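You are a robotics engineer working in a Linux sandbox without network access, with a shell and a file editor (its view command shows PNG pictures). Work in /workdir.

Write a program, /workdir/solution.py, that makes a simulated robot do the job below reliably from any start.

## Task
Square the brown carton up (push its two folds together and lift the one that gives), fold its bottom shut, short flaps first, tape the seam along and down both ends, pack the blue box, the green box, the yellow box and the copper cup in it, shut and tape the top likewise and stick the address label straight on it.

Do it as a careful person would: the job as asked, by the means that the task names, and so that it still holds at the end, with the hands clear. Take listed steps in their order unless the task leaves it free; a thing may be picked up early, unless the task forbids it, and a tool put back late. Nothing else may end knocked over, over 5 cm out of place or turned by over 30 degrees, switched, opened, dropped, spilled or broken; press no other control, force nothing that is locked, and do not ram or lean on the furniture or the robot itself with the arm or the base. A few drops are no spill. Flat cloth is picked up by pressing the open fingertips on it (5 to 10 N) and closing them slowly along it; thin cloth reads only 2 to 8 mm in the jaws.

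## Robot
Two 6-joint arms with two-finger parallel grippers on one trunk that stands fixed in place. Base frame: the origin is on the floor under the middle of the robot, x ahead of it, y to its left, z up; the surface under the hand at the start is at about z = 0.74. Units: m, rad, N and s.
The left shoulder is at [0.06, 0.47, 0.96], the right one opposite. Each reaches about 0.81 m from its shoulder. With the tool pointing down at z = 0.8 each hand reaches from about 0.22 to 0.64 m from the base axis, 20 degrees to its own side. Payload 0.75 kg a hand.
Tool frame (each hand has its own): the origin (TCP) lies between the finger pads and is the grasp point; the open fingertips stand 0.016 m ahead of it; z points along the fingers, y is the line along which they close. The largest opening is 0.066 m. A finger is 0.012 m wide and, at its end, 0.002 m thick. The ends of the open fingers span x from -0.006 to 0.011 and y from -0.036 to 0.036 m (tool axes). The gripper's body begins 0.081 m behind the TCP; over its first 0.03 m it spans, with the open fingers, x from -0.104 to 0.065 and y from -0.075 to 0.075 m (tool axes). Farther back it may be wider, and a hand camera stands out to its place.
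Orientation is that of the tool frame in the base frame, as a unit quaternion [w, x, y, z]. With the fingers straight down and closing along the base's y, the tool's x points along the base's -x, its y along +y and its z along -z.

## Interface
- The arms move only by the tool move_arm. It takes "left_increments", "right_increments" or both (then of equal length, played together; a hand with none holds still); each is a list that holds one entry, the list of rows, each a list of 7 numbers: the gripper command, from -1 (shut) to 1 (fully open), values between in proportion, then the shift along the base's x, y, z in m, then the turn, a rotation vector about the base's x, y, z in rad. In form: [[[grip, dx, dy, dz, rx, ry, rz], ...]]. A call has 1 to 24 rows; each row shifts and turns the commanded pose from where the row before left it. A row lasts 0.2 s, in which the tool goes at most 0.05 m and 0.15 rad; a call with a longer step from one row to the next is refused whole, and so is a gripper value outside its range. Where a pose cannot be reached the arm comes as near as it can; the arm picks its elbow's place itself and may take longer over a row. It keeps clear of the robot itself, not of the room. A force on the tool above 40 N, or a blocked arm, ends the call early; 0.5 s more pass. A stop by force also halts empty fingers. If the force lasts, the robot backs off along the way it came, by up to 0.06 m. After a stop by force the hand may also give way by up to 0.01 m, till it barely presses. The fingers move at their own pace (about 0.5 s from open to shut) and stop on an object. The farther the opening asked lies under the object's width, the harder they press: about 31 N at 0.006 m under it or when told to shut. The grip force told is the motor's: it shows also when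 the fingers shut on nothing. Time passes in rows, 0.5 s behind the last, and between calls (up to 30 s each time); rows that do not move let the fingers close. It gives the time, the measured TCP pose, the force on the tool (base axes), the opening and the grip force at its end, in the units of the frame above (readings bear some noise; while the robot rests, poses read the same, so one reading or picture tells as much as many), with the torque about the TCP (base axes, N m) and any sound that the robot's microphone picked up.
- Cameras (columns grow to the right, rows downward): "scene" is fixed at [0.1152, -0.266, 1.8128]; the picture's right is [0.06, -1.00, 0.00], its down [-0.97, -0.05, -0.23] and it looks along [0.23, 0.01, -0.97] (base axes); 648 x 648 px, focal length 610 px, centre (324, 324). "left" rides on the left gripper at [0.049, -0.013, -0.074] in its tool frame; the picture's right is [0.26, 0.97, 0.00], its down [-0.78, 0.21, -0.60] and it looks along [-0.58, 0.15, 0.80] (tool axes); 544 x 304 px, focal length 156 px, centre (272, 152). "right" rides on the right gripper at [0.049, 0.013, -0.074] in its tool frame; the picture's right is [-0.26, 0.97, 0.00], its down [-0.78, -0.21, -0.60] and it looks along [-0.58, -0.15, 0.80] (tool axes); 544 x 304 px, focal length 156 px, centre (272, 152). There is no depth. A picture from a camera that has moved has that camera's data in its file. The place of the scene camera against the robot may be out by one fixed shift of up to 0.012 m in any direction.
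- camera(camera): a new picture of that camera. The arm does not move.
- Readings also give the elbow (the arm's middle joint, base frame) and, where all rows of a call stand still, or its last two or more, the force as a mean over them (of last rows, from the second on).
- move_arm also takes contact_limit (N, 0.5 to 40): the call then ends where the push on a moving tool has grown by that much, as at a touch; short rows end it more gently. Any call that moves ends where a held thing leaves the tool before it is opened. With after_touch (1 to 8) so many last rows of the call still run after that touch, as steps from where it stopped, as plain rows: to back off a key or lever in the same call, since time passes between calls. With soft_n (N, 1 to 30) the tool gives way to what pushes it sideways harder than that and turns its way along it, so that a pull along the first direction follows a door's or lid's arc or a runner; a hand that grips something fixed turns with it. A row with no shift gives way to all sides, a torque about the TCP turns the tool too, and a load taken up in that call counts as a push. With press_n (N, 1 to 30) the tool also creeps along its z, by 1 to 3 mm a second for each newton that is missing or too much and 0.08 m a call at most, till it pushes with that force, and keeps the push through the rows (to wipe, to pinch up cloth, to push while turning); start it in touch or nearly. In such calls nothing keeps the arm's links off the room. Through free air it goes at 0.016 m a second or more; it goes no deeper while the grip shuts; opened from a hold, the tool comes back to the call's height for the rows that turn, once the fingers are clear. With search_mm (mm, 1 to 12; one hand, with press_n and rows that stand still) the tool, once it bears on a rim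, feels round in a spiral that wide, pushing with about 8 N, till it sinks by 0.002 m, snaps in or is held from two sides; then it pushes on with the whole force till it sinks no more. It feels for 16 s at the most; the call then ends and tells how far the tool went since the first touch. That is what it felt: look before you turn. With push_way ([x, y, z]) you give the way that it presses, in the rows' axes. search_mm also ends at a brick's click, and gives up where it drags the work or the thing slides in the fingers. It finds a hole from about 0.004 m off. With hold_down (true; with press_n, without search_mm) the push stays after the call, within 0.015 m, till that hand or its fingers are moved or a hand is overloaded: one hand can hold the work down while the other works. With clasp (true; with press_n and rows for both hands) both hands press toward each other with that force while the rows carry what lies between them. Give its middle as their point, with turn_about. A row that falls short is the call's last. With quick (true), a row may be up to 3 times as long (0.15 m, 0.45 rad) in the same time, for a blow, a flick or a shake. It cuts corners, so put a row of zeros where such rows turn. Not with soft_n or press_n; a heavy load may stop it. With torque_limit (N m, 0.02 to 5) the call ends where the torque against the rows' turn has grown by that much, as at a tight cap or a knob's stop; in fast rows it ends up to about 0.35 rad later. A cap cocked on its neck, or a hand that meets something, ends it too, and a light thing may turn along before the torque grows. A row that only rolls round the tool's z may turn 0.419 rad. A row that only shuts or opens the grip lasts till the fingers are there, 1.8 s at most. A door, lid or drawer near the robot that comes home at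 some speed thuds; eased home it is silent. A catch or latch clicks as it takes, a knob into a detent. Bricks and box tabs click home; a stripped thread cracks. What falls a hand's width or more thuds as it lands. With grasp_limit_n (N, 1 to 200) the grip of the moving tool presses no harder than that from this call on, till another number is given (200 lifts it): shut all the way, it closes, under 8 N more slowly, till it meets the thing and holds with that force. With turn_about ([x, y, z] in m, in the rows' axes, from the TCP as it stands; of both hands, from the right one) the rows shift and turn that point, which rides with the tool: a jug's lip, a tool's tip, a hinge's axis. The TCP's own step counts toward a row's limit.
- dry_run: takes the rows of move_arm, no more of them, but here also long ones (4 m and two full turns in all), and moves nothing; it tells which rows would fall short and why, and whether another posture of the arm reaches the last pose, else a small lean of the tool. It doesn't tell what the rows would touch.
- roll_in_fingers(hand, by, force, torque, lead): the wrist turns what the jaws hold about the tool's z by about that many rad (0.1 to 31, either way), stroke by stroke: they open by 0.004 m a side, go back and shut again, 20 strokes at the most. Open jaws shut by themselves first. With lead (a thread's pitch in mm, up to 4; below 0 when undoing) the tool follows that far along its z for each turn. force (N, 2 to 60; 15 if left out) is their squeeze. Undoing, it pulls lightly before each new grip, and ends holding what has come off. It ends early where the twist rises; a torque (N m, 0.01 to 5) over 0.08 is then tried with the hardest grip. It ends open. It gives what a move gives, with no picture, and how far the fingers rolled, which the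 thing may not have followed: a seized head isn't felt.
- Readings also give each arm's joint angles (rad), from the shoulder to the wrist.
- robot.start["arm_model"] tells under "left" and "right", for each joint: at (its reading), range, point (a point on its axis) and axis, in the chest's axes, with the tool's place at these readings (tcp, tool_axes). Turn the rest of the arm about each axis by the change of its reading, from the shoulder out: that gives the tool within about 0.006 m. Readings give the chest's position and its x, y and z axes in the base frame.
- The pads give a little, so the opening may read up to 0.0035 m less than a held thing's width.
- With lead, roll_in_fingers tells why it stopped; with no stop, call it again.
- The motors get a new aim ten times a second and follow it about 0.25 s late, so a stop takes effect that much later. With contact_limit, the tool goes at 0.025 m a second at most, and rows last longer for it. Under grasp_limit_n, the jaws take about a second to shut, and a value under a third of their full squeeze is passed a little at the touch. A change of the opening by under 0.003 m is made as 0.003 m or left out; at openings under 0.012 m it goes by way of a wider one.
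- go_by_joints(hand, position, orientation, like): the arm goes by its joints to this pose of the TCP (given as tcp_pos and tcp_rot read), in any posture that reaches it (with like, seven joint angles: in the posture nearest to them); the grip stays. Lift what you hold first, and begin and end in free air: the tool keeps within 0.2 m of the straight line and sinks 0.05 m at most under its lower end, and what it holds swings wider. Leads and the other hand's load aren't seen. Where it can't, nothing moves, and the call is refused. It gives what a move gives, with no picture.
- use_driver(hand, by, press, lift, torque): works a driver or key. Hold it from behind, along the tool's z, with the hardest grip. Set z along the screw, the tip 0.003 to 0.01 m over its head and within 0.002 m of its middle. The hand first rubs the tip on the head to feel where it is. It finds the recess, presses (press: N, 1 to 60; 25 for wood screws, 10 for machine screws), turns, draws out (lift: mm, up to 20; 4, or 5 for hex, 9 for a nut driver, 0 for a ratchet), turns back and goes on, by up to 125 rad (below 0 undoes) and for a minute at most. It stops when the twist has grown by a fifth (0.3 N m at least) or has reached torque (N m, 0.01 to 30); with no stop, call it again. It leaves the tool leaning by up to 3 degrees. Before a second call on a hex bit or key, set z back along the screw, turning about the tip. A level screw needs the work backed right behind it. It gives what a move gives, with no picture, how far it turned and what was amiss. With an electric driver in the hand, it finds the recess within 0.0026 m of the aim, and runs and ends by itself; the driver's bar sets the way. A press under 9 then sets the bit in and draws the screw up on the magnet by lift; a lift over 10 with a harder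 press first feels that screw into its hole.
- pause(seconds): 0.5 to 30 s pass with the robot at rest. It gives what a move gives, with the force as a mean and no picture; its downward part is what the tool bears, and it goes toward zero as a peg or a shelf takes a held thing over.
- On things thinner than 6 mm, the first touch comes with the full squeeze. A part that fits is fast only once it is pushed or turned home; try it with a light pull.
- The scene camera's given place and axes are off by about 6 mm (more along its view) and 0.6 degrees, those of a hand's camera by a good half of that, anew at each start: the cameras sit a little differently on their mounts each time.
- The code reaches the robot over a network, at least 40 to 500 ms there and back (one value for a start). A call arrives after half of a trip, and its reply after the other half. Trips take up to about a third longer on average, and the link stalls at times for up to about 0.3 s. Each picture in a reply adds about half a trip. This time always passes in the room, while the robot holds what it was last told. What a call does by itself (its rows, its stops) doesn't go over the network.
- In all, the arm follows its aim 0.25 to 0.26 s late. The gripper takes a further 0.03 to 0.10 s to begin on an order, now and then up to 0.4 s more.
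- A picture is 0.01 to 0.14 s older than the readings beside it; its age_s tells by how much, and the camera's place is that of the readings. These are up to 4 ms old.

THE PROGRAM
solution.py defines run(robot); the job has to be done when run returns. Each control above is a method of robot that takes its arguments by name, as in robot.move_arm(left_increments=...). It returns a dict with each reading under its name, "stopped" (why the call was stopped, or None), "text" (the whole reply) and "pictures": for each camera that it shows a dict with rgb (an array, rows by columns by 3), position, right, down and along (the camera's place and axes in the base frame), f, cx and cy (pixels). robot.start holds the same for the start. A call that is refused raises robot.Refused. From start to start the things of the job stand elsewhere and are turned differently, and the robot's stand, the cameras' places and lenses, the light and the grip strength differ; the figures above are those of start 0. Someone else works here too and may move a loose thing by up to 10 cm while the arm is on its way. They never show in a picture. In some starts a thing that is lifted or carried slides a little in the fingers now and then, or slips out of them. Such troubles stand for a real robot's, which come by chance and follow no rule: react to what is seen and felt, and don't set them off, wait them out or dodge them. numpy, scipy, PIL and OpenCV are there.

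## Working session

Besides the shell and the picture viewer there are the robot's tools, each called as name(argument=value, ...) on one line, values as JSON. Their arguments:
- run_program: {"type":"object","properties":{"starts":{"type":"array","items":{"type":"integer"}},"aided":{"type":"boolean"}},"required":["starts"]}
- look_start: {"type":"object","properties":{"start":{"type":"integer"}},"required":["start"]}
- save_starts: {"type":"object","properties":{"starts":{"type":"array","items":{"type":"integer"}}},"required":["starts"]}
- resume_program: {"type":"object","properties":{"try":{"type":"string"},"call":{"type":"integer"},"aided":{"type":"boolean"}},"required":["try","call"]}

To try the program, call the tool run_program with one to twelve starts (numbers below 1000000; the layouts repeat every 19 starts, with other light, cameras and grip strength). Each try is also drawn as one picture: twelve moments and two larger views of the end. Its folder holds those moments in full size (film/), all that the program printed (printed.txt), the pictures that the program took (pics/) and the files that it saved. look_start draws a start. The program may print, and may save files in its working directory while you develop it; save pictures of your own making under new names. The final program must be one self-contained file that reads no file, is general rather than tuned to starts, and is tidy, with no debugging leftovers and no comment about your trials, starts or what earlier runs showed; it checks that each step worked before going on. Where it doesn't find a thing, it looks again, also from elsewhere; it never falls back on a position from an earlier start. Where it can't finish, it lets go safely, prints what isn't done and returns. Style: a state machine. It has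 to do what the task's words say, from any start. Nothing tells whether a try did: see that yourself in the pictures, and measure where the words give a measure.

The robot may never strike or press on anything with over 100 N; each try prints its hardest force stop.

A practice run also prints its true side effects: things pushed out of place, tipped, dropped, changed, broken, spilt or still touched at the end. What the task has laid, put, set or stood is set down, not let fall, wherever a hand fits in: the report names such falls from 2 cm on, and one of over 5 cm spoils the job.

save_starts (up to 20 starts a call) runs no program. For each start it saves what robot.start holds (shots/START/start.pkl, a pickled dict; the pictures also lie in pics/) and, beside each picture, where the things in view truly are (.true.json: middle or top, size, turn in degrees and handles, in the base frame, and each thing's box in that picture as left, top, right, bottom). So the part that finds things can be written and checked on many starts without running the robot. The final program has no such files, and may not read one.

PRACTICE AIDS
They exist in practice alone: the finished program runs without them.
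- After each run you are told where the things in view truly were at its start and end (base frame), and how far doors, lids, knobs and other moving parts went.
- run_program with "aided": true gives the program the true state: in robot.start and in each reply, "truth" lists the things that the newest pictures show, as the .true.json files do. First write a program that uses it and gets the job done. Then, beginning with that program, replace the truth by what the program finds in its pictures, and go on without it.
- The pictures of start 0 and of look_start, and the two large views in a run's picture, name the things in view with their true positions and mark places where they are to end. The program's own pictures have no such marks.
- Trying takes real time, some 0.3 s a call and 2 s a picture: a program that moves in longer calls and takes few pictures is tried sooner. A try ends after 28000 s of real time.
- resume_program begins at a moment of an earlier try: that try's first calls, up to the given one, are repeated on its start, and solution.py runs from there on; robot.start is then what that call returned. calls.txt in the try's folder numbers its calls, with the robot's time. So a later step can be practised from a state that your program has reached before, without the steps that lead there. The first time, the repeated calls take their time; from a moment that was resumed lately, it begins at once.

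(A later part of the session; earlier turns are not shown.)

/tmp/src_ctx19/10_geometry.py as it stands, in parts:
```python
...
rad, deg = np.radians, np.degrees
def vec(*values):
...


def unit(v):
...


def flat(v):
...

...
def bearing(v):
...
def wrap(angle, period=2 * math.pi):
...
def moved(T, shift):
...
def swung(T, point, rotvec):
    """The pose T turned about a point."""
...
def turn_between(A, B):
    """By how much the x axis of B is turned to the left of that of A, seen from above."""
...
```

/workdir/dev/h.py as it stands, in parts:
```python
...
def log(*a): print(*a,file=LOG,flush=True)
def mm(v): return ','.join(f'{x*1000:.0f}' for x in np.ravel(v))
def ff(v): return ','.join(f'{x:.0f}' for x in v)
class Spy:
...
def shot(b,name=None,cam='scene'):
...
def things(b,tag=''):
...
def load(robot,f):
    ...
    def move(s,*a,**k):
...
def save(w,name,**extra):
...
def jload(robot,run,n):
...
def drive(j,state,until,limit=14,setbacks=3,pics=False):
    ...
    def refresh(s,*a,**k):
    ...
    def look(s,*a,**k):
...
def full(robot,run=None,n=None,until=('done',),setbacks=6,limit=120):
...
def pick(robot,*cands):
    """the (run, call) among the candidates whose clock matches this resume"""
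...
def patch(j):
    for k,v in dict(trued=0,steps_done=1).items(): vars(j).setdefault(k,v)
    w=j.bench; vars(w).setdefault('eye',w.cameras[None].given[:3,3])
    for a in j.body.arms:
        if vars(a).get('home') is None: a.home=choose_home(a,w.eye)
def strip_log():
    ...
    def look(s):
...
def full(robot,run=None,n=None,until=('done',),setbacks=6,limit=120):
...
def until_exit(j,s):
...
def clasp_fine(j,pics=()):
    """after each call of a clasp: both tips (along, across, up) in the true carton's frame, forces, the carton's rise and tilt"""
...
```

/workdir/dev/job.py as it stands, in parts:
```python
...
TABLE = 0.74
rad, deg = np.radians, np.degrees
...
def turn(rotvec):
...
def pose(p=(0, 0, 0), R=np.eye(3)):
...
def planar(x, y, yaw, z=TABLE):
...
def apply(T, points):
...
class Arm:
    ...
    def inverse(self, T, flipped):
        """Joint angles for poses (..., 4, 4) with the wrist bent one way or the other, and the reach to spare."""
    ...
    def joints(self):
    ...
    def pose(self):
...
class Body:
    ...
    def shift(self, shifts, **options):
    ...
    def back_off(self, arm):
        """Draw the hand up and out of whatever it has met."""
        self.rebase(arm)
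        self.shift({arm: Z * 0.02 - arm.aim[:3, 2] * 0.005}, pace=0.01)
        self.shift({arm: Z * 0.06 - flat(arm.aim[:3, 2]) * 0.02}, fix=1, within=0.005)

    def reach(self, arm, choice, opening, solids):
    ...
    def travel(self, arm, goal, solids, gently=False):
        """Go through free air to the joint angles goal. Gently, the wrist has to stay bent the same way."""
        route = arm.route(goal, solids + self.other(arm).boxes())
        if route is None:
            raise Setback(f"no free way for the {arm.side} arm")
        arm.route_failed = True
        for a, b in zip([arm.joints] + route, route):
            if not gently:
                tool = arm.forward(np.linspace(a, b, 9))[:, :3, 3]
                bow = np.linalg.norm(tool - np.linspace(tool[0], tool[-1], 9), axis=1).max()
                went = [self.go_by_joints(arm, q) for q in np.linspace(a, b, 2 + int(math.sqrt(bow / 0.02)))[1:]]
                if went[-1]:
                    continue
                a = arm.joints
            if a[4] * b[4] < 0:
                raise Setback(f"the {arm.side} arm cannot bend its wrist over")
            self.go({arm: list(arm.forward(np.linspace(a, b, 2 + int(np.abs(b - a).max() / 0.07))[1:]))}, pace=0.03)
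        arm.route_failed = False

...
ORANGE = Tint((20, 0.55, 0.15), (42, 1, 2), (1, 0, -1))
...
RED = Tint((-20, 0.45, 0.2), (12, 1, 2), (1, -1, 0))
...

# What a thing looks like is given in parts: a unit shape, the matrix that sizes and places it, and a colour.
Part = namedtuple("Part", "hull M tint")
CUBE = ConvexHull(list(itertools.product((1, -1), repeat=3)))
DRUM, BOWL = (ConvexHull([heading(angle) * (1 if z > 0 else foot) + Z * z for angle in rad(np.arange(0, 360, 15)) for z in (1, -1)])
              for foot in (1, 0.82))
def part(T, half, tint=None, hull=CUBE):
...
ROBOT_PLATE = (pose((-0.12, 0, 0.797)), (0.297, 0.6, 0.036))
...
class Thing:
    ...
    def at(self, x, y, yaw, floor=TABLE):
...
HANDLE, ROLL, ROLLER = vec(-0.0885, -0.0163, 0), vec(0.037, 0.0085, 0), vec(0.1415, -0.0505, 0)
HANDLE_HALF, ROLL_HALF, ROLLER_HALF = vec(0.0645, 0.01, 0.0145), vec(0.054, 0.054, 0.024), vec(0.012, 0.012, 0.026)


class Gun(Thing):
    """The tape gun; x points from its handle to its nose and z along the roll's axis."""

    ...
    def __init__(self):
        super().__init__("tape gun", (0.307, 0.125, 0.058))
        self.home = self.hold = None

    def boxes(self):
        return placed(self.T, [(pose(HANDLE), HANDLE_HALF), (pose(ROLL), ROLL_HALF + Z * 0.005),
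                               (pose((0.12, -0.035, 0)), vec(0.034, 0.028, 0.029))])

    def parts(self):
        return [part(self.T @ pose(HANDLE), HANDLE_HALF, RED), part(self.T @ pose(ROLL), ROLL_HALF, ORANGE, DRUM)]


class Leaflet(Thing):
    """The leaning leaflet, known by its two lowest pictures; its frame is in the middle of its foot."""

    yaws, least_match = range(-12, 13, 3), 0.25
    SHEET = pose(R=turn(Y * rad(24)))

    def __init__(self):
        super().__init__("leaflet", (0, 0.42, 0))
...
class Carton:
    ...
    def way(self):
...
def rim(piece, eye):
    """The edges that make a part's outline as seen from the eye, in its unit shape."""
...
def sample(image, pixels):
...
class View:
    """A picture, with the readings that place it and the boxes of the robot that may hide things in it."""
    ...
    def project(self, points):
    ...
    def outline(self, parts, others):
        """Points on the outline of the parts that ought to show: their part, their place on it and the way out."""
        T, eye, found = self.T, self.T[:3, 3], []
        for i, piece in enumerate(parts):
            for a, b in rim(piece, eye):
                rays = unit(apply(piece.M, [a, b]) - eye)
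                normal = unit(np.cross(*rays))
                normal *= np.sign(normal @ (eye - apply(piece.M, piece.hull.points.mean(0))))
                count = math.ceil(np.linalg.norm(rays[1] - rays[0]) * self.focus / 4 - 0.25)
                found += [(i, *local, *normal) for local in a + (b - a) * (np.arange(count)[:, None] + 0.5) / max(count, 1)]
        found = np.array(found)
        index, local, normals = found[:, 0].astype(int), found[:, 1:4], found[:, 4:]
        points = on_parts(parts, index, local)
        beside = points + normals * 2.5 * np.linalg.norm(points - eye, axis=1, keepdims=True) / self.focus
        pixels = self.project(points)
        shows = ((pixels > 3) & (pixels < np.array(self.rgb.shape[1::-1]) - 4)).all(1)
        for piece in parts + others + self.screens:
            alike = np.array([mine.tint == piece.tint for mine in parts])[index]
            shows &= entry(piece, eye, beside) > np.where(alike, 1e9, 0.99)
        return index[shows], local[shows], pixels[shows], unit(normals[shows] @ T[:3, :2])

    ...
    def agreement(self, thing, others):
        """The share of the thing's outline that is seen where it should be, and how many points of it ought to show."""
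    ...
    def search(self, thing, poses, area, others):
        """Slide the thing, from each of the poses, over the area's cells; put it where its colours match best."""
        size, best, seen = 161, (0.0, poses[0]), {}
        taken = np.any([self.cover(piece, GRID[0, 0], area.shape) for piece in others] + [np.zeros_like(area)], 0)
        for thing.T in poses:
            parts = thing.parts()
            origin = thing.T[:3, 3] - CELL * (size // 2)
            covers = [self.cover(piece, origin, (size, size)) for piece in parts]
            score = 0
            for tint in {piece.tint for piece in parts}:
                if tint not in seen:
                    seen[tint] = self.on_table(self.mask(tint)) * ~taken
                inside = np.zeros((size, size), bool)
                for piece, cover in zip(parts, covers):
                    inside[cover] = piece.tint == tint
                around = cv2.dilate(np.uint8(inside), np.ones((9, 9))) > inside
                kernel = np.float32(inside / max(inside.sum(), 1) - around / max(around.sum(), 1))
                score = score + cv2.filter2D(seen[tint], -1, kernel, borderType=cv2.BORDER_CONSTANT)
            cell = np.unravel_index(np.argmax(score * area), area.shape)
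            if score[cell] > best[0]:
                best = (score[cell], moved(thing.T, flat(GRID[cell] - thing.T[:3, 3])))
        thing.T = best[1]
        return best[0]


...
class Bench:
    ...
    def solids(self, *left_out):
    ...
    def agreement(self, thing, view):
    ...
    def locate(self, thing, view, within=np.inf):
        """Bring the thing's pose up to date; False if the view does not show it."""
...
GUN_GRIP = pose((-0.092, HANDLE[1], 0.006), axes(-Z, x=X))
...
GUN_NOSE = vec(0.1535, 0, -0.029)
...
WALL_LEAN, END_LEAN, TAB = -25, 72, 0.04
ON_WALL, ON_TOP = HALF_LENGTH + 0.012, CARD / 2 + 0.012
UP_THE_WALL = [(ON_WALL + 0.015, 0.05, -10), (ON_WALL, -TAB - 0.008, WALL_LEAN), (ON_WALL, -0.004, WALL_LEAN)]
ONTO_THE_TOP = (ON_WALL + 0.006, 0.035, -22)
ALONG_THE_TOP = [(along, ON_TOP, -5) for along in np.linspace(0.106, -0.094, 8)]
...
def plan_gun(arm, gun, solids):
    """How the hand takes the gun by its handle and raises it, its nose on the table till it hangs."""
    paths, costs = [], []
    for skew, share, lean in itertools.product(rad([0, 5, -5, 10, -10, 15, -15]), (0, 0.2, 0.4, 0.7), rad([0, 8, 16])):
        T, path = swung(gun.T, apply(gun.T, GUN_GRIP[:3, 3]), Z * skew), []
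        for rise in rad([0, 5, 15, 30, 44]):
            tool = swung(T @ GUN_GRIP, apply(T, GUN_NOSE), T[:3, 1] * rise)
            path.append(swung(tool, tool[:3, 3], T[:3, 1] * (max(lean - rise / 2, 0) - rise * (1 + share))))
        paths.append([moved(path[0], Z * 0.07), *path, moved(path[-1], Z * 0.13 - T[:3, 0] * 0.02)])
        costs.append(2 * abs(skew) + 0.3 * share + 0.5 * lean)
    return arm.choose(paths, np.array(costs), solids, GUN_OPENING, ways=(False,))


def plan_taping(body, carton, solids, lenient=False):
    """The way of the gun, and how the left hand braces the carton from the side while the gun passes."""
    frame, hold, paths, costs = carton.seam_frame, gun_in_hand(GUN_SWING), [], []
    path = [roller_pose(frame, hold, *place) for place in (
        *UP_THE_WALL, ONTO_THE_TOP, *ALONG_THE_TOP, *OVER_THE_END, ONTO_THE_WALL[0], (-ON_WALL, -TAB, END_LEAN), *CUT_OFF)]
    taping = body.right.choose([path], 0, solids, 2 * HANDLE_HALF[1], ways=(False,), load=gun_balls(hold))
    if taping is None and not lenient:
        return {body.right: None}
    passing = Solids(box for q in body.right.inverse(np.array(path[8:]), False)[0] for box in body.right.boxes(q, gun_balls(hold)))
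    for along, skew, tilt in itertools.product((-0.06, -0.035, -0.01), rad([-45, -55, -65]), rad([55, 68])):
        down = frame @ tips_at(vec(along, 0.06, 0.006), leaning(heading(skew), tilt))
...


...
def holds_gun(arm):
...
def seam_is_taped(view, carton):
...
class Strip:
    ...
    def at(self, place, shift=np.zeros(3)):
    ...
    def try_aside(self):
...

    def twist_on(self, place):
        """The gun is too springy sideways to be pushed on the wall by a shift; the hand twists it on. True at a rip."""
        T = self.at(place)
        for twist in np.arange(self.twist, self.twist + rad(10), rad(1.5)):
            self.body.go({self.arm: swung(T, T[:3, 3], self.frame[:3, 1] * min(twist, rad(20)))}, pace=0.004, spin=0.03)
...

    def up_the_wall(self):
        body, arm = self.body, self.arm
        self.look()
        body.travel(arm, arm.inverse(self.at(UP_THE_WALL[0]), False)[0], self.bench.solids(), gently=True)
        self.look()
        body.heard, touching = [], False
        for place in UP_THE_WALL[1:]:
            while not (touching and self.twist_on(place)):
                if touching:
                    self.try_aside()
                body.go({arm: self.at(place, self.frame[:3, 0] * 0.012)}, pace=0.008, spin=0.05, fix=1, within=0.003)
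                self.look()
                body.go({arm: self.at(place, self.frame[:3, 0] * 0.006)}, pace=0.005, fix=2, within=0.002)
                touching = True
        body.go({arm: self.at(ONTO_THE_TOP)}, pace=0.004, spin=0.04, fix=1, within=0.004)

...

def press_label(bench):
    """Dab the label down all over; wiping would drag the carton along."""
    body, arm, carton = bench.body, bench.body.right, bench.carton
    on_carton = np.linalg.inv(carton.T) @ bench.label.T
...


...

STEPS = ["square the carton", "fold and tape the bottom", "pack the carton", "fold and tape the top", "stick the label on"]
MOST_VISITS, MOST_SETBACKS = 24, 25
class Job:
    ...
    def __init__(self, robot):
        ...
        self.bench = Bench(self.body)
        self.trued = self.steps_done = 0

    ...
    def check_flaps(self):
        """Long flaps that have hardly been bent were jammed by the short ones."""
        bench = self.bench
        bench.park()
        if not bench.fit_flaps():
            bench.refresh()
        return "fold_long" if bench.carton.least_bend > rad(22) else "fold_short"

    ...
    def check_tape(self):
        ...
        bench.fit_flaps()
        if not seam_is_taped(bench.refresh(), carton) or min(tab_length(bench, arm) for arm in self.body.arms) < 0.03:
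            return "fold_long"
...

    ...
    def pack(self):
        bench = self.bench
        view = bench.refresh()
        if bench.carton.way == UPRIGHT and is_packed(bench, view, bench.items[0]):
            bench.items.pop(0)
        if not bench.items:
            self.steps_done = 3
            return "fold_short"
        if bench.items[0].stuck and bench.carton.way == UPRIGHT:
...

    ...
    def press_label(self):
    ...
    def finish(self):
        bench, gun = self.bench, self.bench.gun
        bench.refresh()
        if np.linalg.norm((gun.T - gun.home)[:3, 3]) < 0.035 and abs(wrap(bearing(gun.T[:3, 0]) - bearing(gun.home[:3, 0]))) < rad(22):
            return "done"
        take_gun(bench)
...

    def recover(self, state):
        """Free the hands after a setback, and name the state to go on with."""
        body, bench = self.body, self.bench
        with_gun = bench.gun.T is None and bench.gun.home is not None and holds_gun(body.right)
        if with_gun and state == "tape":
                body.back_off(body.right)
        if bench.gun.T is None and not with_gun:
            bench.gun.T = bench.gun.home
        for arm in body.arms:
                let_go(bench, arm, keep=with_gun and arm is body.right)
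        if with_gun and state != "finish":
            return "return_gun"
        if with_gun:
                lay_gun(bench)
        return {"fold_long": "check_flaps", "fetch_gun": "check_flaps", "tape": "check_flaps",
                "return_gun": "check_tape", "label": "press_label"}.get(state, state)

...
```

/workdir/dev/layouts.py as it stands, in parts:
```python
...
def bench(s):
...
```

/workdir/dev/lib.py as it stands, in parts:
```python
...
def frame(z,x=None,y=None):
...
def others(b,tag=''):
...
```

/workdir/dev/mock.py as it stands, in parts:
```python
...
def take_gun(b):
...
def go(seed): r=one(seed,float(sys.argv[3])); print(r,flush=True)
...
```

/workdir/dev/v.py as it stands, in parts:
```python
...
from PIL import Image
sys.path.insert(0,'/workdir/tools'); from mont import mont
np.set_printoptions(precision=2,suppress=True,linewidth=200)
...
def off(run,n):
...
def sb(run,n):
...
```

View /tmp/m.png

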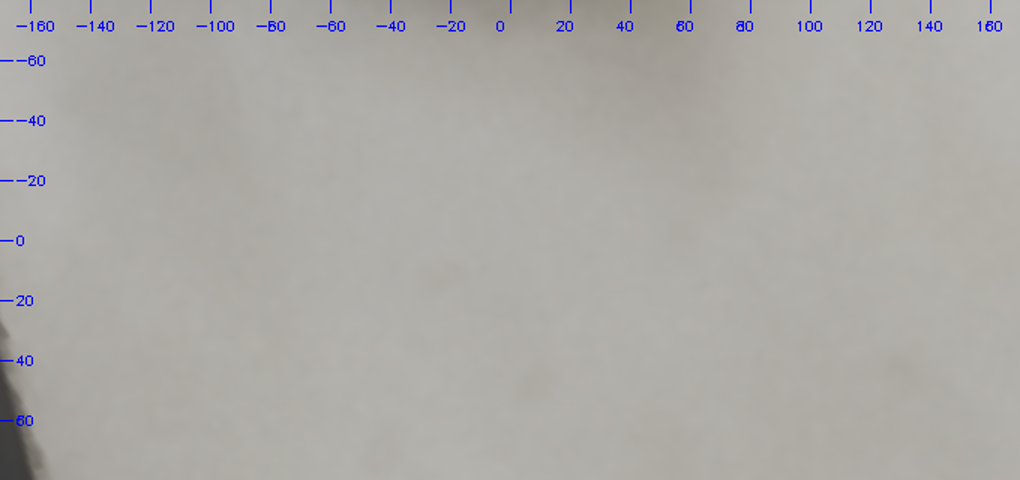

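```bash
cd /workdir; cat > dev/sc.py <<'E'
from v import *
import json,glob
def scene(run,png,w):
    P=json.load(open(glob.glob(f'/workdir/runs/{run}/pics/*_scene.json')[0])); P['rgb']=np.array(Image.open(f'/workdir/runs/{run}/{png}'))[...,:3]
    return View(w.cameras[None],P,[ROBOT_PLATE])
E
cat > /tmp/a.py <<'E'
from sc import *
j,n,tr,views=sb('171_start145',625); w=j.bench
v=scene('171_start145','p_sb625.png',w)
T=planar(.357,-.435,rad(-15),TABLE+.029)@pose(R=turn(X*math.pi))
xs=np.arange(-.17,.17,.0005); ys=np.arange(-.08,.08,.0005)
G=np.stack(np.meshgrid(xs,ys,[-0.029],indexing='xy'),-1)[:,:,0]
im=(sample(v.rgb,v.project(apply(T,G)))*200).clip(0,255).astype(np.uint8)
for x in range(-160,161,20):
    cv2.line(im,(int((x+170)*2),0),(int((x+170)*2),8),(0,0,255),1); cv2.putText(im,str(x),(int((x+170)*2)-10,20),0,.3,(0,0,255))
for y in range(-60,61,20):
    cv2.line(im,(0,int((y+80)*2)),(8,int((y+80)*2)),(0,0,255),1); cv2.putText(im,str(y),(10,int((y+80)*2)+3),0,.3,(0,0,255))
Image.fromarray(im).resize((1020,480)).save('/tmp/m.png')
print(sample(v.hsv,v.project(apply(T,np.array([[(0.05,-0.02,-0.029),(0,-0.02,-0.029),(-.1,.05,0.029)]])))))
E
tools/py /tmp/a.py
```

```text
[[[31.96  0.09  0.69]
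  [31.12  0.06  0.76]
  [38.01  0.04  0.88]]]
```

View /tmp/m.png

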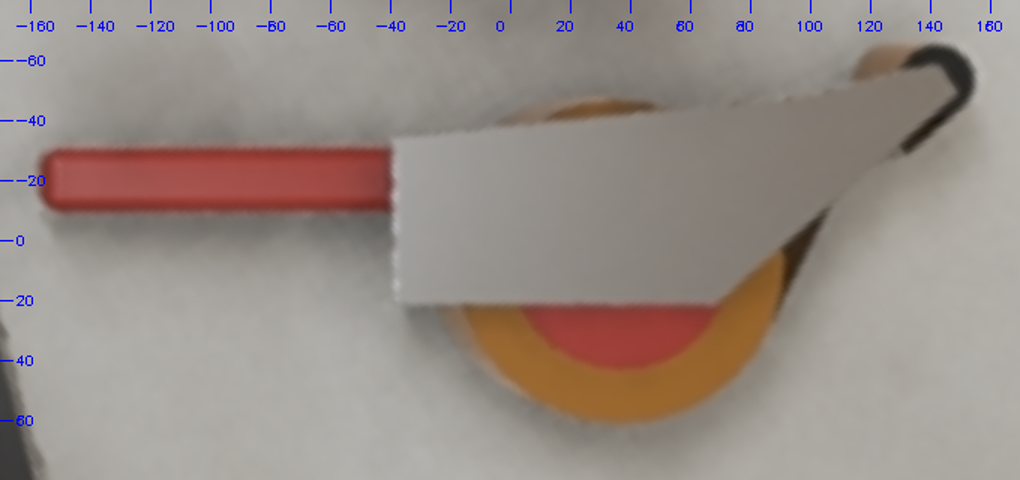

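```bash
cd /workdir; cp -r src /tmp/src_ctx20; cat > /tmp/e.py <<'E'
import sys; sys.path.insert(0,'/workdir/tools'); from sub import *
sub('40','''vec(0.012, 0.012, 0.026)
''','''vec(0.012, 0.012, 0.026)
GUN_PLATE = ConvexHull([(x, y, z) for x, y in ((-.038, -.032), (-.038, .024), (.069, .024), (.149, -.046), (.141, -.056))
                        for z in (-.029, -.027)])
OVER = pose(Y * 2 * HANDLE[1], turn(X * math.pi))
''','''        self.home = self.hold = None

''','''        self.home = self.hold = None

    @property
    def overturned(self):
        return self.T[2, 2] < -0.9

    @property
    def astray(self):
        return self.overturned or np.linalg.norm((self.T - self.home)[:3, 3]) > 0.035 or abs(turn_between(self.T, self.home)) > rad(22)

    def guesses(self, x, y):
        """Once it has been lifted, it may have fallen any way round."""
        if self.home is None:
            return super().guesses(x, y)
        return [self.at(x, y, yaw) @ side for yaw in rad(range(0, 360, 5)) for side in (pose(), OVER)]

''','''        return [part(self.T @ pose(HANDLE), HANDLE_HALF, RED), part(self.T @ pose(ROLL), ROLL_HALF, ORANGE, DRUM)]
''','''        return ([part(self.T @ pose(HANDLE), HANDLE_HALF, RED), part(self.T @ pose(ROLL), ROLL_HALF, ORANGE, DRUM)]
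                + [part(self.T, np.ones(3), None, GUN_PLATE)] * bool(self.overturned))
''','''# What a thing looks like is given in parts: a unit shape, the matrix that sizes and places it, and a colour.
''','''# What a thing looks like is given in parts: a unit shape, the matrix that sizes and places it, and a colour.
# A part without a colour only hides others.
''')
sub('45','''            for a, b in rim(piece, eye):
''','''            for a, b in rim(piece, eye) if piece.tint else ():
''','''for tint in {piece.tint for piece in parts}:
                if tint not in seen''','''for tint in {piece.tint for piece in parts if piece.tint}:
                if tint not in seen''')
sub('65','''    """How the hand takes the gun by its handle and raises it, its nose on the table till it hangs."""
    paths, costs = [], []
    for skew, share, lean in itertools.product(rad([0, 5, -5, 10, -10, 15, -15]), (0, 0.2, 0.4, 0.7), rad([0, 8, 16])):
        T, path = swung(gun.T, apply(gun.T, GUN_GRIP[:3, 3]), Z * skew), []
        for rise in rad([0, 5, 15, 30, 44]):
            tool = swung(T @ GUN_GRIP, apply(T, GUN_NOSE), T[:3, 1] * rise)
            path.append(swung(tool, tool[:3, 3], T[:3, 1] * (max(lean - rise / 2, 0) - rise * (1 + share))))
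        paths.append([moved(path[0], Z * 0.07), *path, moved(path[-1], Z * 0.13 - T[:3, 0] * 0.02)])
''','''    """How the hand takes the gun by its handle and raises it, its nose on the table till it hangs.
    An overturned gun is taken with the hand the other way round, and raised till it is in line with the fingers."""
    lying, grip = (gun.T @ OVER, GUN_GRIP @ pose(-Z * 0.004, turn(Z * math.pi))) if gun.overturned else (gun.T, GUN_GRIP)
    paths, costs = [], []
    for skew, share, lean in itertools.product(rad([0, 5, -5, 10, -10, 15, -15]), (0, 0.2, 0.4, 0.7), rad([0, 8, 16])):
        T, path = swung(lying, apply(lying, GUN_GRIP[:3, 3]), Z * skew), []
        for rise in rad([0, 5, 15, 30, 45, 60, 75, 90]) / (1 + share) if gun.overturned else rad([0, 5, 15, 30, 44]):
            tool = swung(T @ grip, apply(T, GUN_NOSE), T[:3, 1] * rise)
            path.append(swung(tool, tool[:3, 3], T[:3, 1] * (max(lean - rise / 2, 0) - rise * (1 + share))))
        paths.append([moved(path[0], Z * 0.07), *path, moved(path[-1], Z * (TABLE + 0.323 - path[-1][2, 3]) - T[:3, 0] * 0.02)])
''','''UP_THE_WALL = [(ON_WALL + 0.015, 0.05, -10), (ON_WALL, -TAB - 0.008, WALL_LEAN), (ON_WALL, -0.004, WALL_LEAN)]
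''','''BEFORE_THE_WALL = (ON_WALL + 0.015, 0.05, -10)
UP_THE_WALL = [(ON_WALL, height, WALL_LEAN) for height in (-TAB - 0.008, -0.018, -0.004)]
''','''        *UP_THE_WALL, ONTO_THE_TOP,''','''        BEFORE_THE_WALL, *UP_THE_WALL[::2], ONTO_THE_TOP,''',
'''    def twist_on(self, place):
''','''    def twist_on(self, place, tries):
''','''in np.arange(self.twist, self.twist + rad(10), rad(1.5)):''','''in self.twist + rad(1.5) * np.arange(tries):''',
'''    def up_the_wall(self):
        body, arm = self.body, self.arm
        self.look()
        body.travel(arm, arm.inverse(self.at(UP_THE_WALL[0]), False)[0], self.bench.solids(), gently=True)
        self.look()
        body.heard, touching = [], False
        for place in UP_THE_WALL[1:]:
            while not (touching and self.twist_on(place)):
                if touching:
                    self.try_aside()
                body.go({arm: self.at(place, self.frame[:3, 0] * 0.012)}, pace=0.008, spin=0.05, fix=1, within=0.003)
                self.look()
                body.go({arm: self.at(place, self.frame[:3, 0] * 0.006)}, pace=0.005, fix=2, within=0.002)
                touching = True
        body.go(''','''    def stick_on_wall(self, place):
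        while True:
            self.body.go({self.arm: self.at(place, self.frame[:3, 0] * 0.012)}, pace=0.008, spin=0.05, fix=1, within=0.003)
            self.look()
            self.body.go({self.arm: self.at(place, self.frame[:3, 0] * 0.006)}, pace=0.005, fix=2, within=0.002)
            if self.twist_on(place, 7):
                return
            self.try_aside()

    def up_the_wall(self):
        """Should the roller run off the seam on its way up, it is set on again part way."""
        body, arm, (foot, part_way, edge) = self.body, self.arm, UP_THE_WALL
        self.look()
        body.travel(arm, arm.inverse(self.at(BEFORE_THE_WALL), False)[0], self.bench.solids(), gently=True)
        self.look()
        body.heard = []
        self.stick_on_wall(foot)
        if not self.twist_on(edge, 2):
            self.twist -= rad(3)
            self.stick_on_wall(part_way)
        body.go(''')
sub('30','''        """Draw the hand up and out of whatever it has met."""
''','''        """Draw the hand up and out of whatever it has met, and in as far as keeps the arm from being stretched."""
''','''        self.shift({arm: Z * 0.06 - flat(arm.aim[:3, 2]) * 0.02}, fix=1, within=0.005)
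''','''        goal = moved(arm.aim, Z * np.clip(1.22 - arm.aim[2, 3], 0, 0.06) - flat(arm.aim[:3, 2]) * 0.02)
        drawn_in = [moved(goal, unit(flat(arm.shoulder - goal[:3, 3])) * way) for way in np.arange(0, 0.2, 0.01)]
        self.move({arm: max(drawn_in, key=lambda T: min(arm.inverse(T, arm.flipped)[1], 0.025))}, fix=1, within=0.005)
''','''        arm.route_failed = True
''','''        gently, arm.route_failed = gently and not arm.route_failed, True
''','''Gently, the wrist has to stay bent the same way."""''','''Gently, the wrist has to stay bent the same way;
        after a way that failed, the next is another one and is gone by the joints."""''')
sub('90','''"stick the label on"]''','''"stick the label on",
         "put the tape gun back"]''','''self.trued = self.steps_done = 0''','''self.trued = self.tidied = self.steps_done = 0''',
'''        if not seam_is_taped(bench.refresh(), carton) or min(''','''        view = bench.refresh()
        if bench.gun.astray and self.tidied < 3:
            self.tidied += 1
            take_gun(bench)
            return "return_gun"
        if not seam_is_taped(view, carton) or min(''',
'''        press_label(bench)
''','''        press_label(bench)
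        self.steps_done = 5
''','''        bench, gun = self.bench, self.bench.gun
        bench.refresh()
        if np.linalg.norm((gun.T - gun.home)[:3, 3]) < 0.035 and abs(wrap(bearing(gun.T[:3, 0]) - bearing(gun.home[:3, 0]))) < rad(22):
''','''        bench = self.bench
        bench.refresh()
        if not bench.gun.astray:
''','''        with_gun = bench.gun.T is None and bench.gun.home is not None and holds_gun(body.right)
''','''        lifted = bench.gun.T is None and bench.gun.home is not None
        with_gun = lifted and holds_gun(body.right)
''','''        if bench.gun.T is None and not with_gun:
            bench.gun.T = bench.gun.home
''','''        if lifted and not with_gun:
            bench.gun.T, bench.gun.missed = bench.gun.home, True
''','''        if with_gun and state != "finish":
            return "return_gun"
''','''        if lifted and state != "finish":
            return "return_gun" if with_gun else "check_tape"
''','''{"fold_long": "check_flaps", "fetch_gun": "check_flaps", "tape": "check_flaps",
                "return_gun"''','''{"fold_long": "check_flaps", "fetch_gun": "check_flaps", "return_gun"''')
E
python3 /tmp/e.py; grep -n "def turn_between" -A4 src/10_geometry.py; grep -n "UP_THE_WALL\|twist_on" dev/h.py dev/mock.py | cut -c1-160; sed -i 's/dict(trued=0,steps_done=1)/dict(trued=0,tidied=0,steps_done=1)/' dev/h.py; python3 tools/build.py; cat > /tmp/a.py <<'E'
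from sc import *
import time
j=off('171_start145',630); w=j.bench
for p,tr in (('p_sb625.png',(357,-435,-15)),('p_sb1330.png',None)):
    w.gun.T=w.gun.home; v=scene('171_start145',p,w); t=time.time()
    print(w.agreement(w.gun,v), w.locate(w.gun,v), mm(w.gun.T[:3,3]),deg(bearing(w.gun.T[:3,0])),w.gun.overturned,w.agreement(w.gun,v),w.gun.astray,time.time()-t)
    c=plan_gun(j.body.right,w.gun,w.solids(w.gun)); print(c and (c.score,c.index,ff(deg(c.joints[1])),ff(deg(c.joints[-1]))))
g=Gun(); g.T=w.gun.home; c=plan_gun(j.body.right,g,w.solids(w.gun)); print(c.score,mm(c.poses[-1][:3,3]-c.poses[-2][:3,3]),ff(deg(c.joints[-1])))
print(sb('171_start145',1330)[2].get('red tape gun'))
E
tools/py /tmp/a.py
```

```text
82:def turn_between(A, B):
83-    """By how much the x axis of B is turned to the left of that of A, seen from above."""
84-    return wrap(bearing(B[:3, 0]) - bearing(A[:3, 0]))
85-
86-
(np.float64(0.008849557522123894), np.int64(113)) True 360,-434,769 -15.426871805237012 True (np.float64(0.6972477064220184), np.int64(109)) True 2.9537880420684814
(np.float64(0.9900924450515644), np.int64(0), '19,7,146,-0,27,35', '1,25,54,-0,101,16')
(np.float64(0.008849557522123894), np.int64(113)) True 395,-444,769 -33.58142097754718 True (np.float64(0.6635514018691588), np.int64(107)) True 2.9649009704589844
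None
1.0 -18,-8,127 -17,-1,90,-0,91,139
{'name': 'red tape gun', 'centre': [0.392, -0.444, 0.767], 'size': [0.307, 0.125, 0.058], 'yaw': -34.0, 'tilt': 176, 'foot_top_z': [0.727, 0.808], 'handles': [[0.323, -0.378, 0.761]]}
```

```bash
cd /workdir; grep -n "^def jload" -A14 dev/h.py; grep -n "^def full" -A22 dev/h.py | head -50; grep -n "^def drive" -A34 dev/h.py; grep -n "^def until_exit" -A8 dev/h.py
```

```text
78:def jload(robot,run,n):
79-    import glob
80-    j,n,truth,state=pickle.load(open(glob.glob(f'/workdir/runs/{run}*/ck_{n}.pkl')[0],'rb')); j.body.robot=Spy(robot,n); j.body.robot.truth=truth; patch(j); return j,state
81-def status(j):
82-    w=j.bench; C=w.carton; Tt=j.body.robot.truth
83-    if C.T is None: return ''
84-    a=[t['now'] for n,t in Tt.items() if n.startswith('brown') and n.endswith('wall') and 'now' in t]
85-    fl=lambda d:','.join(f'{deg(v):.0f}' for v in d.values())
86-    tf=' '.join(''.join(x[0] if x!='back' else 'k' for x in n.split()[2:4])+f"{t['now']:.0f}" for n,t in sorted(Tt.items()) if n.startswith('brown') and n.endswith('flap') and abs(t.get('now',0))>4)
87-    return f"C({mm(C.T[:2,3])}) y{deg(bearing(C.T[:3,0])):.0f} r{deg(math.atan2(C.T[2,1],C.T[2,2])):.0f} a{deg(C.angle):.0f}/{a and round(a[0])} s{fl(C.short)} l{fl(C.long)} [{tf}] err {terr(w).split()[0]}"
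88-def drive(j,state,until,limit=14,setbacks=3,pics=False):
89-    w=j.bench; ref=Bench.refresh
90-    def refresh(s,*a,**k):
91-        try: v=ref(s,*a,**k)
92-        finally: log('   ',j.body.robot.n,'seen',status(j))
147:def full(robot,run=None,n=None,until=('done',),setbacks=6,limit=120):
148-    t=time.time(); acts_log(); watch_log(); tab_log()
149-    j,s=jload(robot,run,n) if run else (Job(Spy(robot)),'survey')
150-    drive(j,s,until,limit,setbacks); shot(j.body,'end'); things(j.body); log('real %.0f s'%(time.time()-t))
151-
152-def flap_trace(j,pics=(),cam='scene'):
153-    w=j.bench; b=j.body; F=np.linalg.inv(w.carton.seam_frame); k=[0]
154-    def fn():
155-        T=b.robot.truth; e='bottom' if w.carton.upper_end==BOTTOM else 'top'; o='top' if e=='bottom' else 'bottom'
156-        fl=lambda e:' '.join(f"{T[n]['now']:.0f}" if n in T else '-' for x in('front','back','left','right') for n in[f'brown carton {x} {e} flap'])
157-        c=T['brown carton']; log(' ',k[0],b.robot.n,'L',mm(apply(F,b.left.tip)),'R',mm(apply(F,b.right.tip)),'|',fl(e),'|',fl(o),'| c',mm(apply(F,vec(*c['centre']))),'y%.0f t%s'%(c['yaw'],c['tilt']))
158-        if k[0] in pics: shot(b,f'k{k[0]}',cam)
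159-        k[0]+=1
160-    return trace(b,fn),fn
161-
162-def arm_trace(j,arms=None):
163-    b=j.body; k=[0]
164-    def fn():
165-        c=b.robot.truth.get('brown carton',{})
166-        log(k[0],b.robot.n,*[f"{a.side[0]} e{mm(a.pose[:3,3]-a.aim[:3,3])} ld{mm(a.lead[:3])} F{ff(a.force)} |" for a in arms or b.arms],mm(c.get('centre',0)),c.get('yaw'),c.get('tilt')); k[0]+=1
167-    return trace(b,fn),fn
168-
169-def gun_state(j,tag=''):
--
216:def full(robot,run=None,n=None,until=('done',),setbacks=6,limit=120):
217-    t=time.time(); acts_log(); strip_log(); tab_log()
218-    j,s=jload(robot,run,n) if run else (Job(Spy(robot)),'survey')
219-    drive(j,s,until,limit,setbacks); shot(j.body,'end'); things(j.body); log('real %.0f s'%(time.time()-t))
220-
221-def clasp_trace(j,pics=()):
222-    """per move, for each hand: tip in the true carton's frame (along, across, up), error and force along the axis (+ = squeezed)"""
223-    b=j.body; w=j.bench; cl=J.clasp_and_lead
224-    def traced(bench,plan,goal):
225-        k=[0]
226-        log('goal',mm(goal[:2,3]),'%.0f'%deg(bearing(goal[:3,0])),'n',len(plan[b.left].poses),*[f'{a.side[0]} z%s'%ff(100*(bench.carton.T[:3,:3].T@plan[a].poses[1][:3,2])) for a in b.arms])
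227-        def fn():
228-            T=b.robot.truth; ax=unit(b.left.tip-b.right.tip); c=T['brown carton']; o=[]
229-            for a in b.arms:
230-                e=a.pose[:3,3]-a.aim[:3,3]; s=-a.sign; ea=e@ax*s; fa=a.force@ax*s
231-                o.append(f"{a.side[0]} e{ea*1e3:.0f}/{1e3*np.linalg.norm(e-ax*(e@ax)):.0f} ld{1e3*a.lead[:3]@ax*s:.0f}/{1e3*np.linalg.norm(a.lead[:3]-ax*(a.lead[:3]@ax)):.0f} F{fa:.0f}/{np.linalg.norm(a.force-ax*(a.force@ax)):.0f} r{deg(np.linalg.norm(turn_of(a.pose[:3,:3]@a.aim[:3,:3].T))):.0f}")
232-            mid=(b.left.tip+b.right.tip)/2
233-            log(k[0],b.robot.n,*o,'gap %.0f'%(1e3*np.linalg.norm(b.left.tip-b.right.tip)),'d %.0f'%(1e3*np.linalg.norm(mid-vec(*c['centre']))),'y%.0f/%.0f t%s'%(c['yaw'],wrap(deg(bearing(ax))+90,180)-90,c['tilt']))
234-            if k[0] in pics: shot(b,f'k{k[0]}')
235-            k[0]+=1
236-        cf=Bench.confirm
237-        def confirm(s,t): cf(s,t); trace(b,fn)
238-        Bench.confirm=confirm
--
294:def full(robot,*a,**k): quiet_logs(); _full(robot,*a,**k)
295-def clasp_fine(j,pics=()):
88:def drive(j,state,until,limit=14,setbacks=3,pics=False):
89-    w=j.bench; ref=Bench.refresh
90-    def refresh(s,*a,**k):
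91-        try: v=ref(s,*a,**k)
92-        finally: log('   ',j.body.robot.n,'seen',status(j))
93-        if pics: overlay(w,v,str(j.body.robot.n))
94-        return v
95-    Bench.refresh=refresh; lk=Bench.look; last=[]
96-    def look(s,*a,**k):
97-        v=lk(s,*a,**k); last[:]=last[-1:]+[(v,{t.name:t.T for t in s.all},copy.deepcopy(vars(s.carton)))]; return v
98-    Bench.look=look
99-    for k in range(limit):
100-        n=j.body.robot.n; jsave(j,n,state)
101-        if state in until or not state: break
102-        log(n,state); t0=time.process_time()
103-        try: state=getattr(j,state)()
104-        except Setback as e:
105-            log('  SETBACK',j.body.robot.n,e,[f.name for f in traceback.extract_tb(e.__traceback__)][1:]); jsave(j,f'sb{j.body.robot.n}',last); last and overlay(w,last[-1][0],f'sv{j.body.robot.n}',scale=1); shot(j.body,f'sb{j.body.robot.n}'); setbacks-=1
106-            if setbacks<=0: break
107-            try: state=j.recover(state)
108-            except Setback as e: log('  recover failed',e)
109-        except Exception: log(traceback.format_exc()[-900:]); break
110-    n=j.body.robot.n; jsave(j,n,state); log(n,'END',state,terr(w)); Bench.refresh=ref; Bench.look=lk
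111-def walls(b,tag=''):
112-    T=b.robot.truth; out=[]
113-    for n,k in(('brown carton','f'),('brown carton left wall','l'),('brown carton right wall','r'),('brown carton back wall','k')):
114-        if n in T: out.append(f"{k}({mm(T[n]['centre'])})"+(f"={T[n]['now']:.0f}" if 'now' in T[n] else f"y{T[n]['yaw']:.0f}t{T[n]['tilt']}"))
115-    log(b.robot.n,tag,' '.join(out))
116-def watch_log():
117-    wg=J.watch_gun
118-    def watch(bench,*g):
119-        h=wg(bench,*g); a=bench.body.right; t=bench.body.robot.truth.get('red tape gun'); T=a.pose@h; G=np.linalg.inv(bench.carton.seam_frame)@T
120-        log('   gun',bench.body.robot.n,'swing %.0f'%deg(swing_of(h)),'rv',ff(deg(turn_of(h[:3,:3]@gun_in_hand(swing_of(h))[:3,:3].T))),'roller',mm(apply(G,ROLLER)),'pv',mm(apply(np.linalg.inv(h),GUN_PIVOT)[::2]),'err',mm(T[:3,3]-t['centre']) if t else None,'w',mm([a.width]))
121-        return h
122-    J.watch_gun=watch
243:def until_exit(j,s):
244-    try:
245-        for _ in range(6): s=getattr(j,s)()
246-    except SystemExit: pass
247-def clasp_log(j,stop=True):
248-    b=j.body; cl=Body.clasp; lead=J.clasp_and_lead
249-    def clasp(s,goals,*a):
250-        n=s.robot.n
251-        try: cl(s,goals,*a)
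```

```bash
cd /workdir; cat > solution.py <<'E'
import sys; sys.path.insert(0,'/workdir/dev')
from h import *
def run(robot):
    r,n=pick(robot,('171_start133',701),('171_start139',487),('171_start145',630),('171_start139',548))
    if r=='171_start133':
        j,s=jload(robot,r,n); clasp_fine(j,pics=(0,7,14)); until_exit(j,s)
    elif n==548:
        strip_log(); j,_=jload(robot,r,'sb548'); s=j.recover('tape'); a=j.body.right; log(s,ff(deg(a.joints)),mm(a.pose[:3,3]))
        drive(j,s,('pack',),12,4); shot(j.body,'end'); things(j.body)
    else:
        full(robot,r,n,until=('pack',) if n==487 else ('done',),setbacks=4)
E
```

```text
(no output)
```

resume_program(try="171_start133", call=701, aided=true)

```text
start 133: the program ran to its end; ended at 1221 s after 84 calls; force stops 0; side effects: none; picture: runs/172_start133/film.png
truly, at the start (base frame, m): brown carton middle [0.371, -0.263, 0.742], turned -81.0 degrees; blue box middle [0.393, 0.156, 0.756], turned 113.0 degrees; brown carton inside top [0.327, -0.271, 0.818], turned -81.0 degrees; green box middle [0.287, -0.033, 0.754], turned 15.0 degrees; yellow box middle [0.393, -0.022, 0.752], turned 109.0 degrees; copper cup middle [0.239, 0.062, 0.761], turned 165.0 degrees; address label middle [0.525, 0.078, 0.815], turned -94.0 degrees; brown carton back wall middle [0.395, -0.411, 0.751], turned to 178.0 degrees (shut 90.0, open 0.0); brown carton back bottom flap middle [0.308, -0.426, 0.751], turned to 0.0 degrees (shut 90.0, open 0.0); brown carton back top flap middle [0.483, -0.396, 0.751], turned to 0.0 degrees (shut 90.0, open 0.0); brown carton front bottom flap middle [0.283, -0.278, 0.742], turned to 0.0 degrees (shut 90.0, open 0.0); brown carton left wall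 middle [0.365, -0.229, 0.748], turned to 2.0 degrees (shut 90.0, open 0.0); brown carton left bottom flap middle [0.281, -0.243, 0.748], turned to 0.0 degrees (shut 90.0, open 0.0); brown carton front top flap middle [0.458, -0.249, 0.742], turned to 0.0 degrees (shut 90.0, open 0.0); brown carton left top flap middle [0.449, -0.215, 0.748], turned to 0.0 degrees (shut 90.0, open 0.0); label feeder middle [0.551, 0.076, 0.777], turned -94.0 degrees
truly, at the end (base frame, m): brown carton middle [0.392, -0.226, 0.895], turned -46.0 degrees; blue box middle [0.393, 0.156, 0.756], turned 113.0 degrees; green box middle [0.269, 0.202, 0.754], turned 120.0 degrees; yellow box middle [0.34, 0.276, 0.752], turned 0.0 degrees; copper cup middle [0.435, 0.273, 0.761], turned 153.0 degrees; address label middle [0.525, 0.078, 0.815], turned -94.0 degrees; brown carton left wall middle [0.316, -0.148, 0.818], turned to 87.4 degrees (shut 90.0, open 0.0); brown carton left bottom flap middle [0.376, -0.143, 0.82], turned to 89.7 degrees (shut 90.0, open 0.0); brown carton right wall middle [0.472, -0.309, 0.818], turned to 87.4 degrees (shut 90.0, open 0.0); brown carton right top flap middle [0.411, -0.368, 0.819], turned to -0.0 degrees (shut 90.0, open 0.0); brown carton left top flap middle [0.255, -0.207, 0.818], turned to 0.0 degrees (shut 90.0, open 0.0); brown carton front bottom flap middle [0.428, -0.191, 0.857], turned to 89.9 degrees (shut 90.0, open 0.0); brown carton back bottom flap middle [0.433, -0.196, 0.78], turned to 89.7 degrees (shut 90.0, open 0.0); brown carton front top flap middle [0.328, -0.288, 0.895], turned to 0.7 degrees (shut 90.0, open 0.0); leaflet middle [0.681, -0.411, 0.873], turned -90.0 degrees; brown carton back wall middle [0.396, -0.231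, 0.742], turned to 92.6 degrees (shut 90.0, open 0.0)
truly, parts that move: brown carton back wall turns from 90 (shut) to 0 (open) degrees: 178 at the start, 45 to 178 on the way, 92.6 at the end; brown carton back bottom flap turns from 90 (shut) to 0 (open) degrees: 0 at the start, -5.8 to 90.3 on the way, 89.7 at the end; brown carton back top flap turns from 90 (shut) to 0 (open) degrees: 0 at the start, -0.6 to 4.2 on the way, 1.9 at the end; brown carton front bottom flap turns from 90 (shut) to 0 (open) degrees: 0 at the start, -1.9 to 90.3 on the way, 89.9 at the end; brown carton left wall turns from 90 (shut) to 0 (open) degrees: 2 at the start, 2 to 135 on the way, 87.4 at the end; brown carton left bottom flap turns from 90 (shut) to 0 (open) degrees: 0 at the start, 0 to 151.8 on the way, 89.7 at the end; brown carton front top flap turns from 90 (shut) to 0 (open) degrees: 0 at the start, -1.3 to 7 on the way, 0.7 at the end; brown carton left top flap turns from 90 (shut) to 0 (open) degrees: 0 at the start, 0 to 0 on the way, 0 at the end
```

```bash
cd /workdir; cat runs/172*/log.txt | cut -c1-200
```

```text
held l z92,-14,-36 y39,22,90 r z-82,57,0 y-57,-82,-0
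0 724 l(-95,-47,47) F-17,8,2 r(99,-69,27) F16,3,-7 | f 0,0,0 l 0,0,0 r 0,0,0 t 90
1 728 l(-96,-50,45) F-6,-6,-2 r(98,-70,31) F16,3,-6 | f -0,-1,2 l -1,-3,0 r -2,-0,4 t 90
2 729 l(-97,-46,41) F-1,-11,-6 r(97,-70,32) F20,3,-4 | f -1,-2,3 l -2,-4,0 r -3,-1,5 t 90
3 730 l(-97,-44,47) F-8,-12,-6 r(96,-71,34) F22,1,-3 | f -2,-2,6 l -2,-3,6 r -2,-2,7 t 90
4 731 l(-96,-45,65) F-14,-11,-6 r(98,-71,34) F21,-1,-2 | f -1,-2,8 l -0,-3,8 r -2,-3,6 t 91
5 732 l(-96,-37,60) F-11,-13,-6 r(98,-72,33) F17,-3,3 | f -1,-2,7 l -0,-1,6 r -1,-3,5 t 91
6 733 l(-96,-37,59) F-21,-2,-5 r(98,-73,30) F17,-3,4 | f -2,-1,5 l -1,-1,5 r -1,-3,2 t 91
7 734 l(-95,-30,75) F-13,-12,-3 r(99,-69,31) F25,-3,-5 | f -3,4,10 l -1,9,14 r -1,-1,-1 t 92
8 738 l(-96,-18,66) F-10,-12,-4 r(98,-66,36) F21,-2,-6 | f -4,10,13 l 1,16,13 r 0,3,4 t 93
9 739 l(-98,-17,63) F-16,-2,-6 r(97,-64,39) F22,2,-5 | f -4,11,11 l -0,16,6 r -0,5,7 t 93
10 740 l(-97,-23,70) F-19,0,-4 r(98,-63,41) F21,3,-4 | f -3,9,14 l -0,13,13 r -1,6,9 t 92
11 741 l(-97,-26,73) F-17,2,-2 r(98,-65,41) F23,3,-4 | f -2,7,15 l -0,10,15 r -1,4,10 t 92
12 742 l(-97,-27,75) F-16,1,-2 r(98,-65,41) F15,-1,-2 | f -3,7,15 l -1,9,15 r -1,4,10 t 92
13 743 l(-97,-28,75) F-23,5,1 r(98,-65,41) F14,0,-2 | f -3,7,15 l -1,9,15 r -1,4,10 t 92
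14 744 l(-98,-26,66) F-8,-8,-2 r(97,-59,43) F15,-2,-6 | f -3,7,17 l -3,5,9 r -4,6,6 t 97
15 748 l(-96,-18,59) F-5,-10,-6 r(98,-55,51) F17,-1,-4 | f -0,11,21 l -0,10,9 r -1,11,14 t 97
16 749 l(-96,-17,69) F-13,-7,-5 r(98,-54,51) F23,-0,-5 | f -0,13,23 l 1,13,11 r -0,11,15 t 97
17 750 l(-97,-18,89) F-9,-11,-4 r(98,-53,55) F20,-2,-6 | f -2,13,34 l -1,12,24 r -2,9,13 t 102
18 751 l(-96,-7,78) F-8,-9,-5 r(98,-53,58) F22,-1,-6 | f -3,17,33 l 1,21,20 r 1,10,16 t 101
19 752 l(-97,-2,84) F-8,-8,-5 r(97,-50,64) F18,-2,-6 | f -4,20,41 l -1,21,24 r -0,10,18 t 105
20 753 l(-97,-1,88) F-8,-9,-5 r(96,-51,72) F20,-1,-4 | f -5,17,50 l -1,19,27 r -1,6,21 t 110
21 754 l(-97,1,93) F-5,-9,-5 r(96,-51,78) F22,-0,-5 | f -5,16,58 l -0,18,31 r -0,2,24 t 114
22 756 l(-99,-3,95) F-6,-9,-6 r(95,-56,83) F27,5,-4 | f -7,10,65 l -3,8,33 r -2,-7,25 t 118
23 757 l(-96,-4,99) F-7,-5,-2 r(95,-65,87) F24,5,-4 | f -8,3,72 l -0,2,37 r -1,-22,24 t 122
24 758 l(-97,-6,102) F-9,-4,-2 r(95,-66,86) F21,3,-4 | f -7,2,73 l -2,1,39 r -2,-23,23 t 123
25 759 l(-96,-3,101) F-9,-3,-0 r(96,-66,87) F17,1,-4 | f -7,4,73 l 0,4,38 r -0,-22,24 t 123
26 760 l(-96,-2,99) F-15,3,2 r(96,-66,87) F16,1,-4 | f -6,4,72 l 1,6,37 r -0,-22,25 t 123
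27 761 l(-96,-2,92) F-19,6,1 r(95,-65,88) F8,-4,-4 | f -7,5,69 l 1,5,30 r 1,-21,26 t 122
28 763 l(-96,-16,92) F-18,5,2 r(96,-72,89) F18,5,-5 | f -6,-7,73 l 0,-13,30 r -0,-33,24 t 127
29 764 l(-94,-26,92) F-20,6,2 r(97,-88,92) F20,5,-3 | f -6,-21,78 l 2,-27,31 r 2,-54,24 t 131
30 766 l(-90,-19,93) F-13,-1,3 r(100,-75,97) F8,-6,-1 | f -1,-13,86 l 4,-27,33 r 4,-49,25 t 137
31 767 l(-90,-13,85) F-13,-1,3 r(99,-72,91) F10,-7,0 | f -1,-8,79 l 5,-22,25 r 5,-45,19 t 137
32 768 l(-90,-10,82) F-17,-2,0 r(100,-71,91) F11,-7,1 | f -2,-7,77 l 6,-18,22 r 5,-45,19 t 137
33 769 l(-87,7,78) F-15,-1,2 r(103,-56,91) F13,-8,1 | f 1,8,79 l 9,-8,20 r 8,-37,16 t 143
34 771 l(-84,21,79) F-17,-0,4 r(106,-43,83) F13,-9,-1 | f 4,23,82 l 8,-1,24 r 7,-32,5 t 150
35 772 l(-86,22,70) F-17,-1,3 r(104,-42,83) F17,-7,-0 | f 2,23,77 l 8,-0,15 r 7,-31,5 t 150
36 773 l(-83,37,60) F-16,-0,3 r(107,-26,80) F10,-10,0 | f 4,39,75 l 11,10,8 r 10,-23,2 t 155
37 774 l(-82,47,43) F-18,0,3 r(108,-13,67) F9,-9,1 | f 6,51,66 l 11,14,-3 r 10,-19,-12 t 162
38 775 l(-80,58,30) F-19,1,3 r(110,0,57) F8,-11,-0 | f 7,65,59 l 13,21,-12 r 11,-13,-21 t 168
39 776 l(-80,70,7) F-24,4,6 r(111,12,42) F5,-10,1 | f 8,79,43 l 12,28,-29 r 10,-10,-37 t 174
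40 777 l(-79,69,9) F-22,4,4 r(112,12,41) F4,-10,-0 | f 9,79,44 l 13,27,-27 r 12,-10,-38 t 174
41 778 l(-79,67,12) F-21,4,5 r(112,12,41) F15,-0,1 | f 11,77,45 l 13,25,-25 r 11,-9,-38 t 174
42 779 l(-78,67,-5) F-20,4,6 r(114,22,30) F1,-12,0 | f 12,85,35 l 14,22,-36 r 14,-6,-47 t 178
43 780 l(-77,69,-6) F-20,3,4 r(115,23,27) F2,-13,0 | f 13,85,33 l 15,25,-36 r 14,-6,-51 t 177
44 781 l(-76,71,-10) F-21,3,5 r(115,23,26) F12,-5,3 | f 12,86,31 l 15,27,-41 r 15,-6,-51 t 178
45 782 l(-76,72,-10) F-18,2,4 r(115,24,26) F18,1,4 | f 12,88,31 l 15,27,-41 r 14,-5,-51 t 178
OK
```

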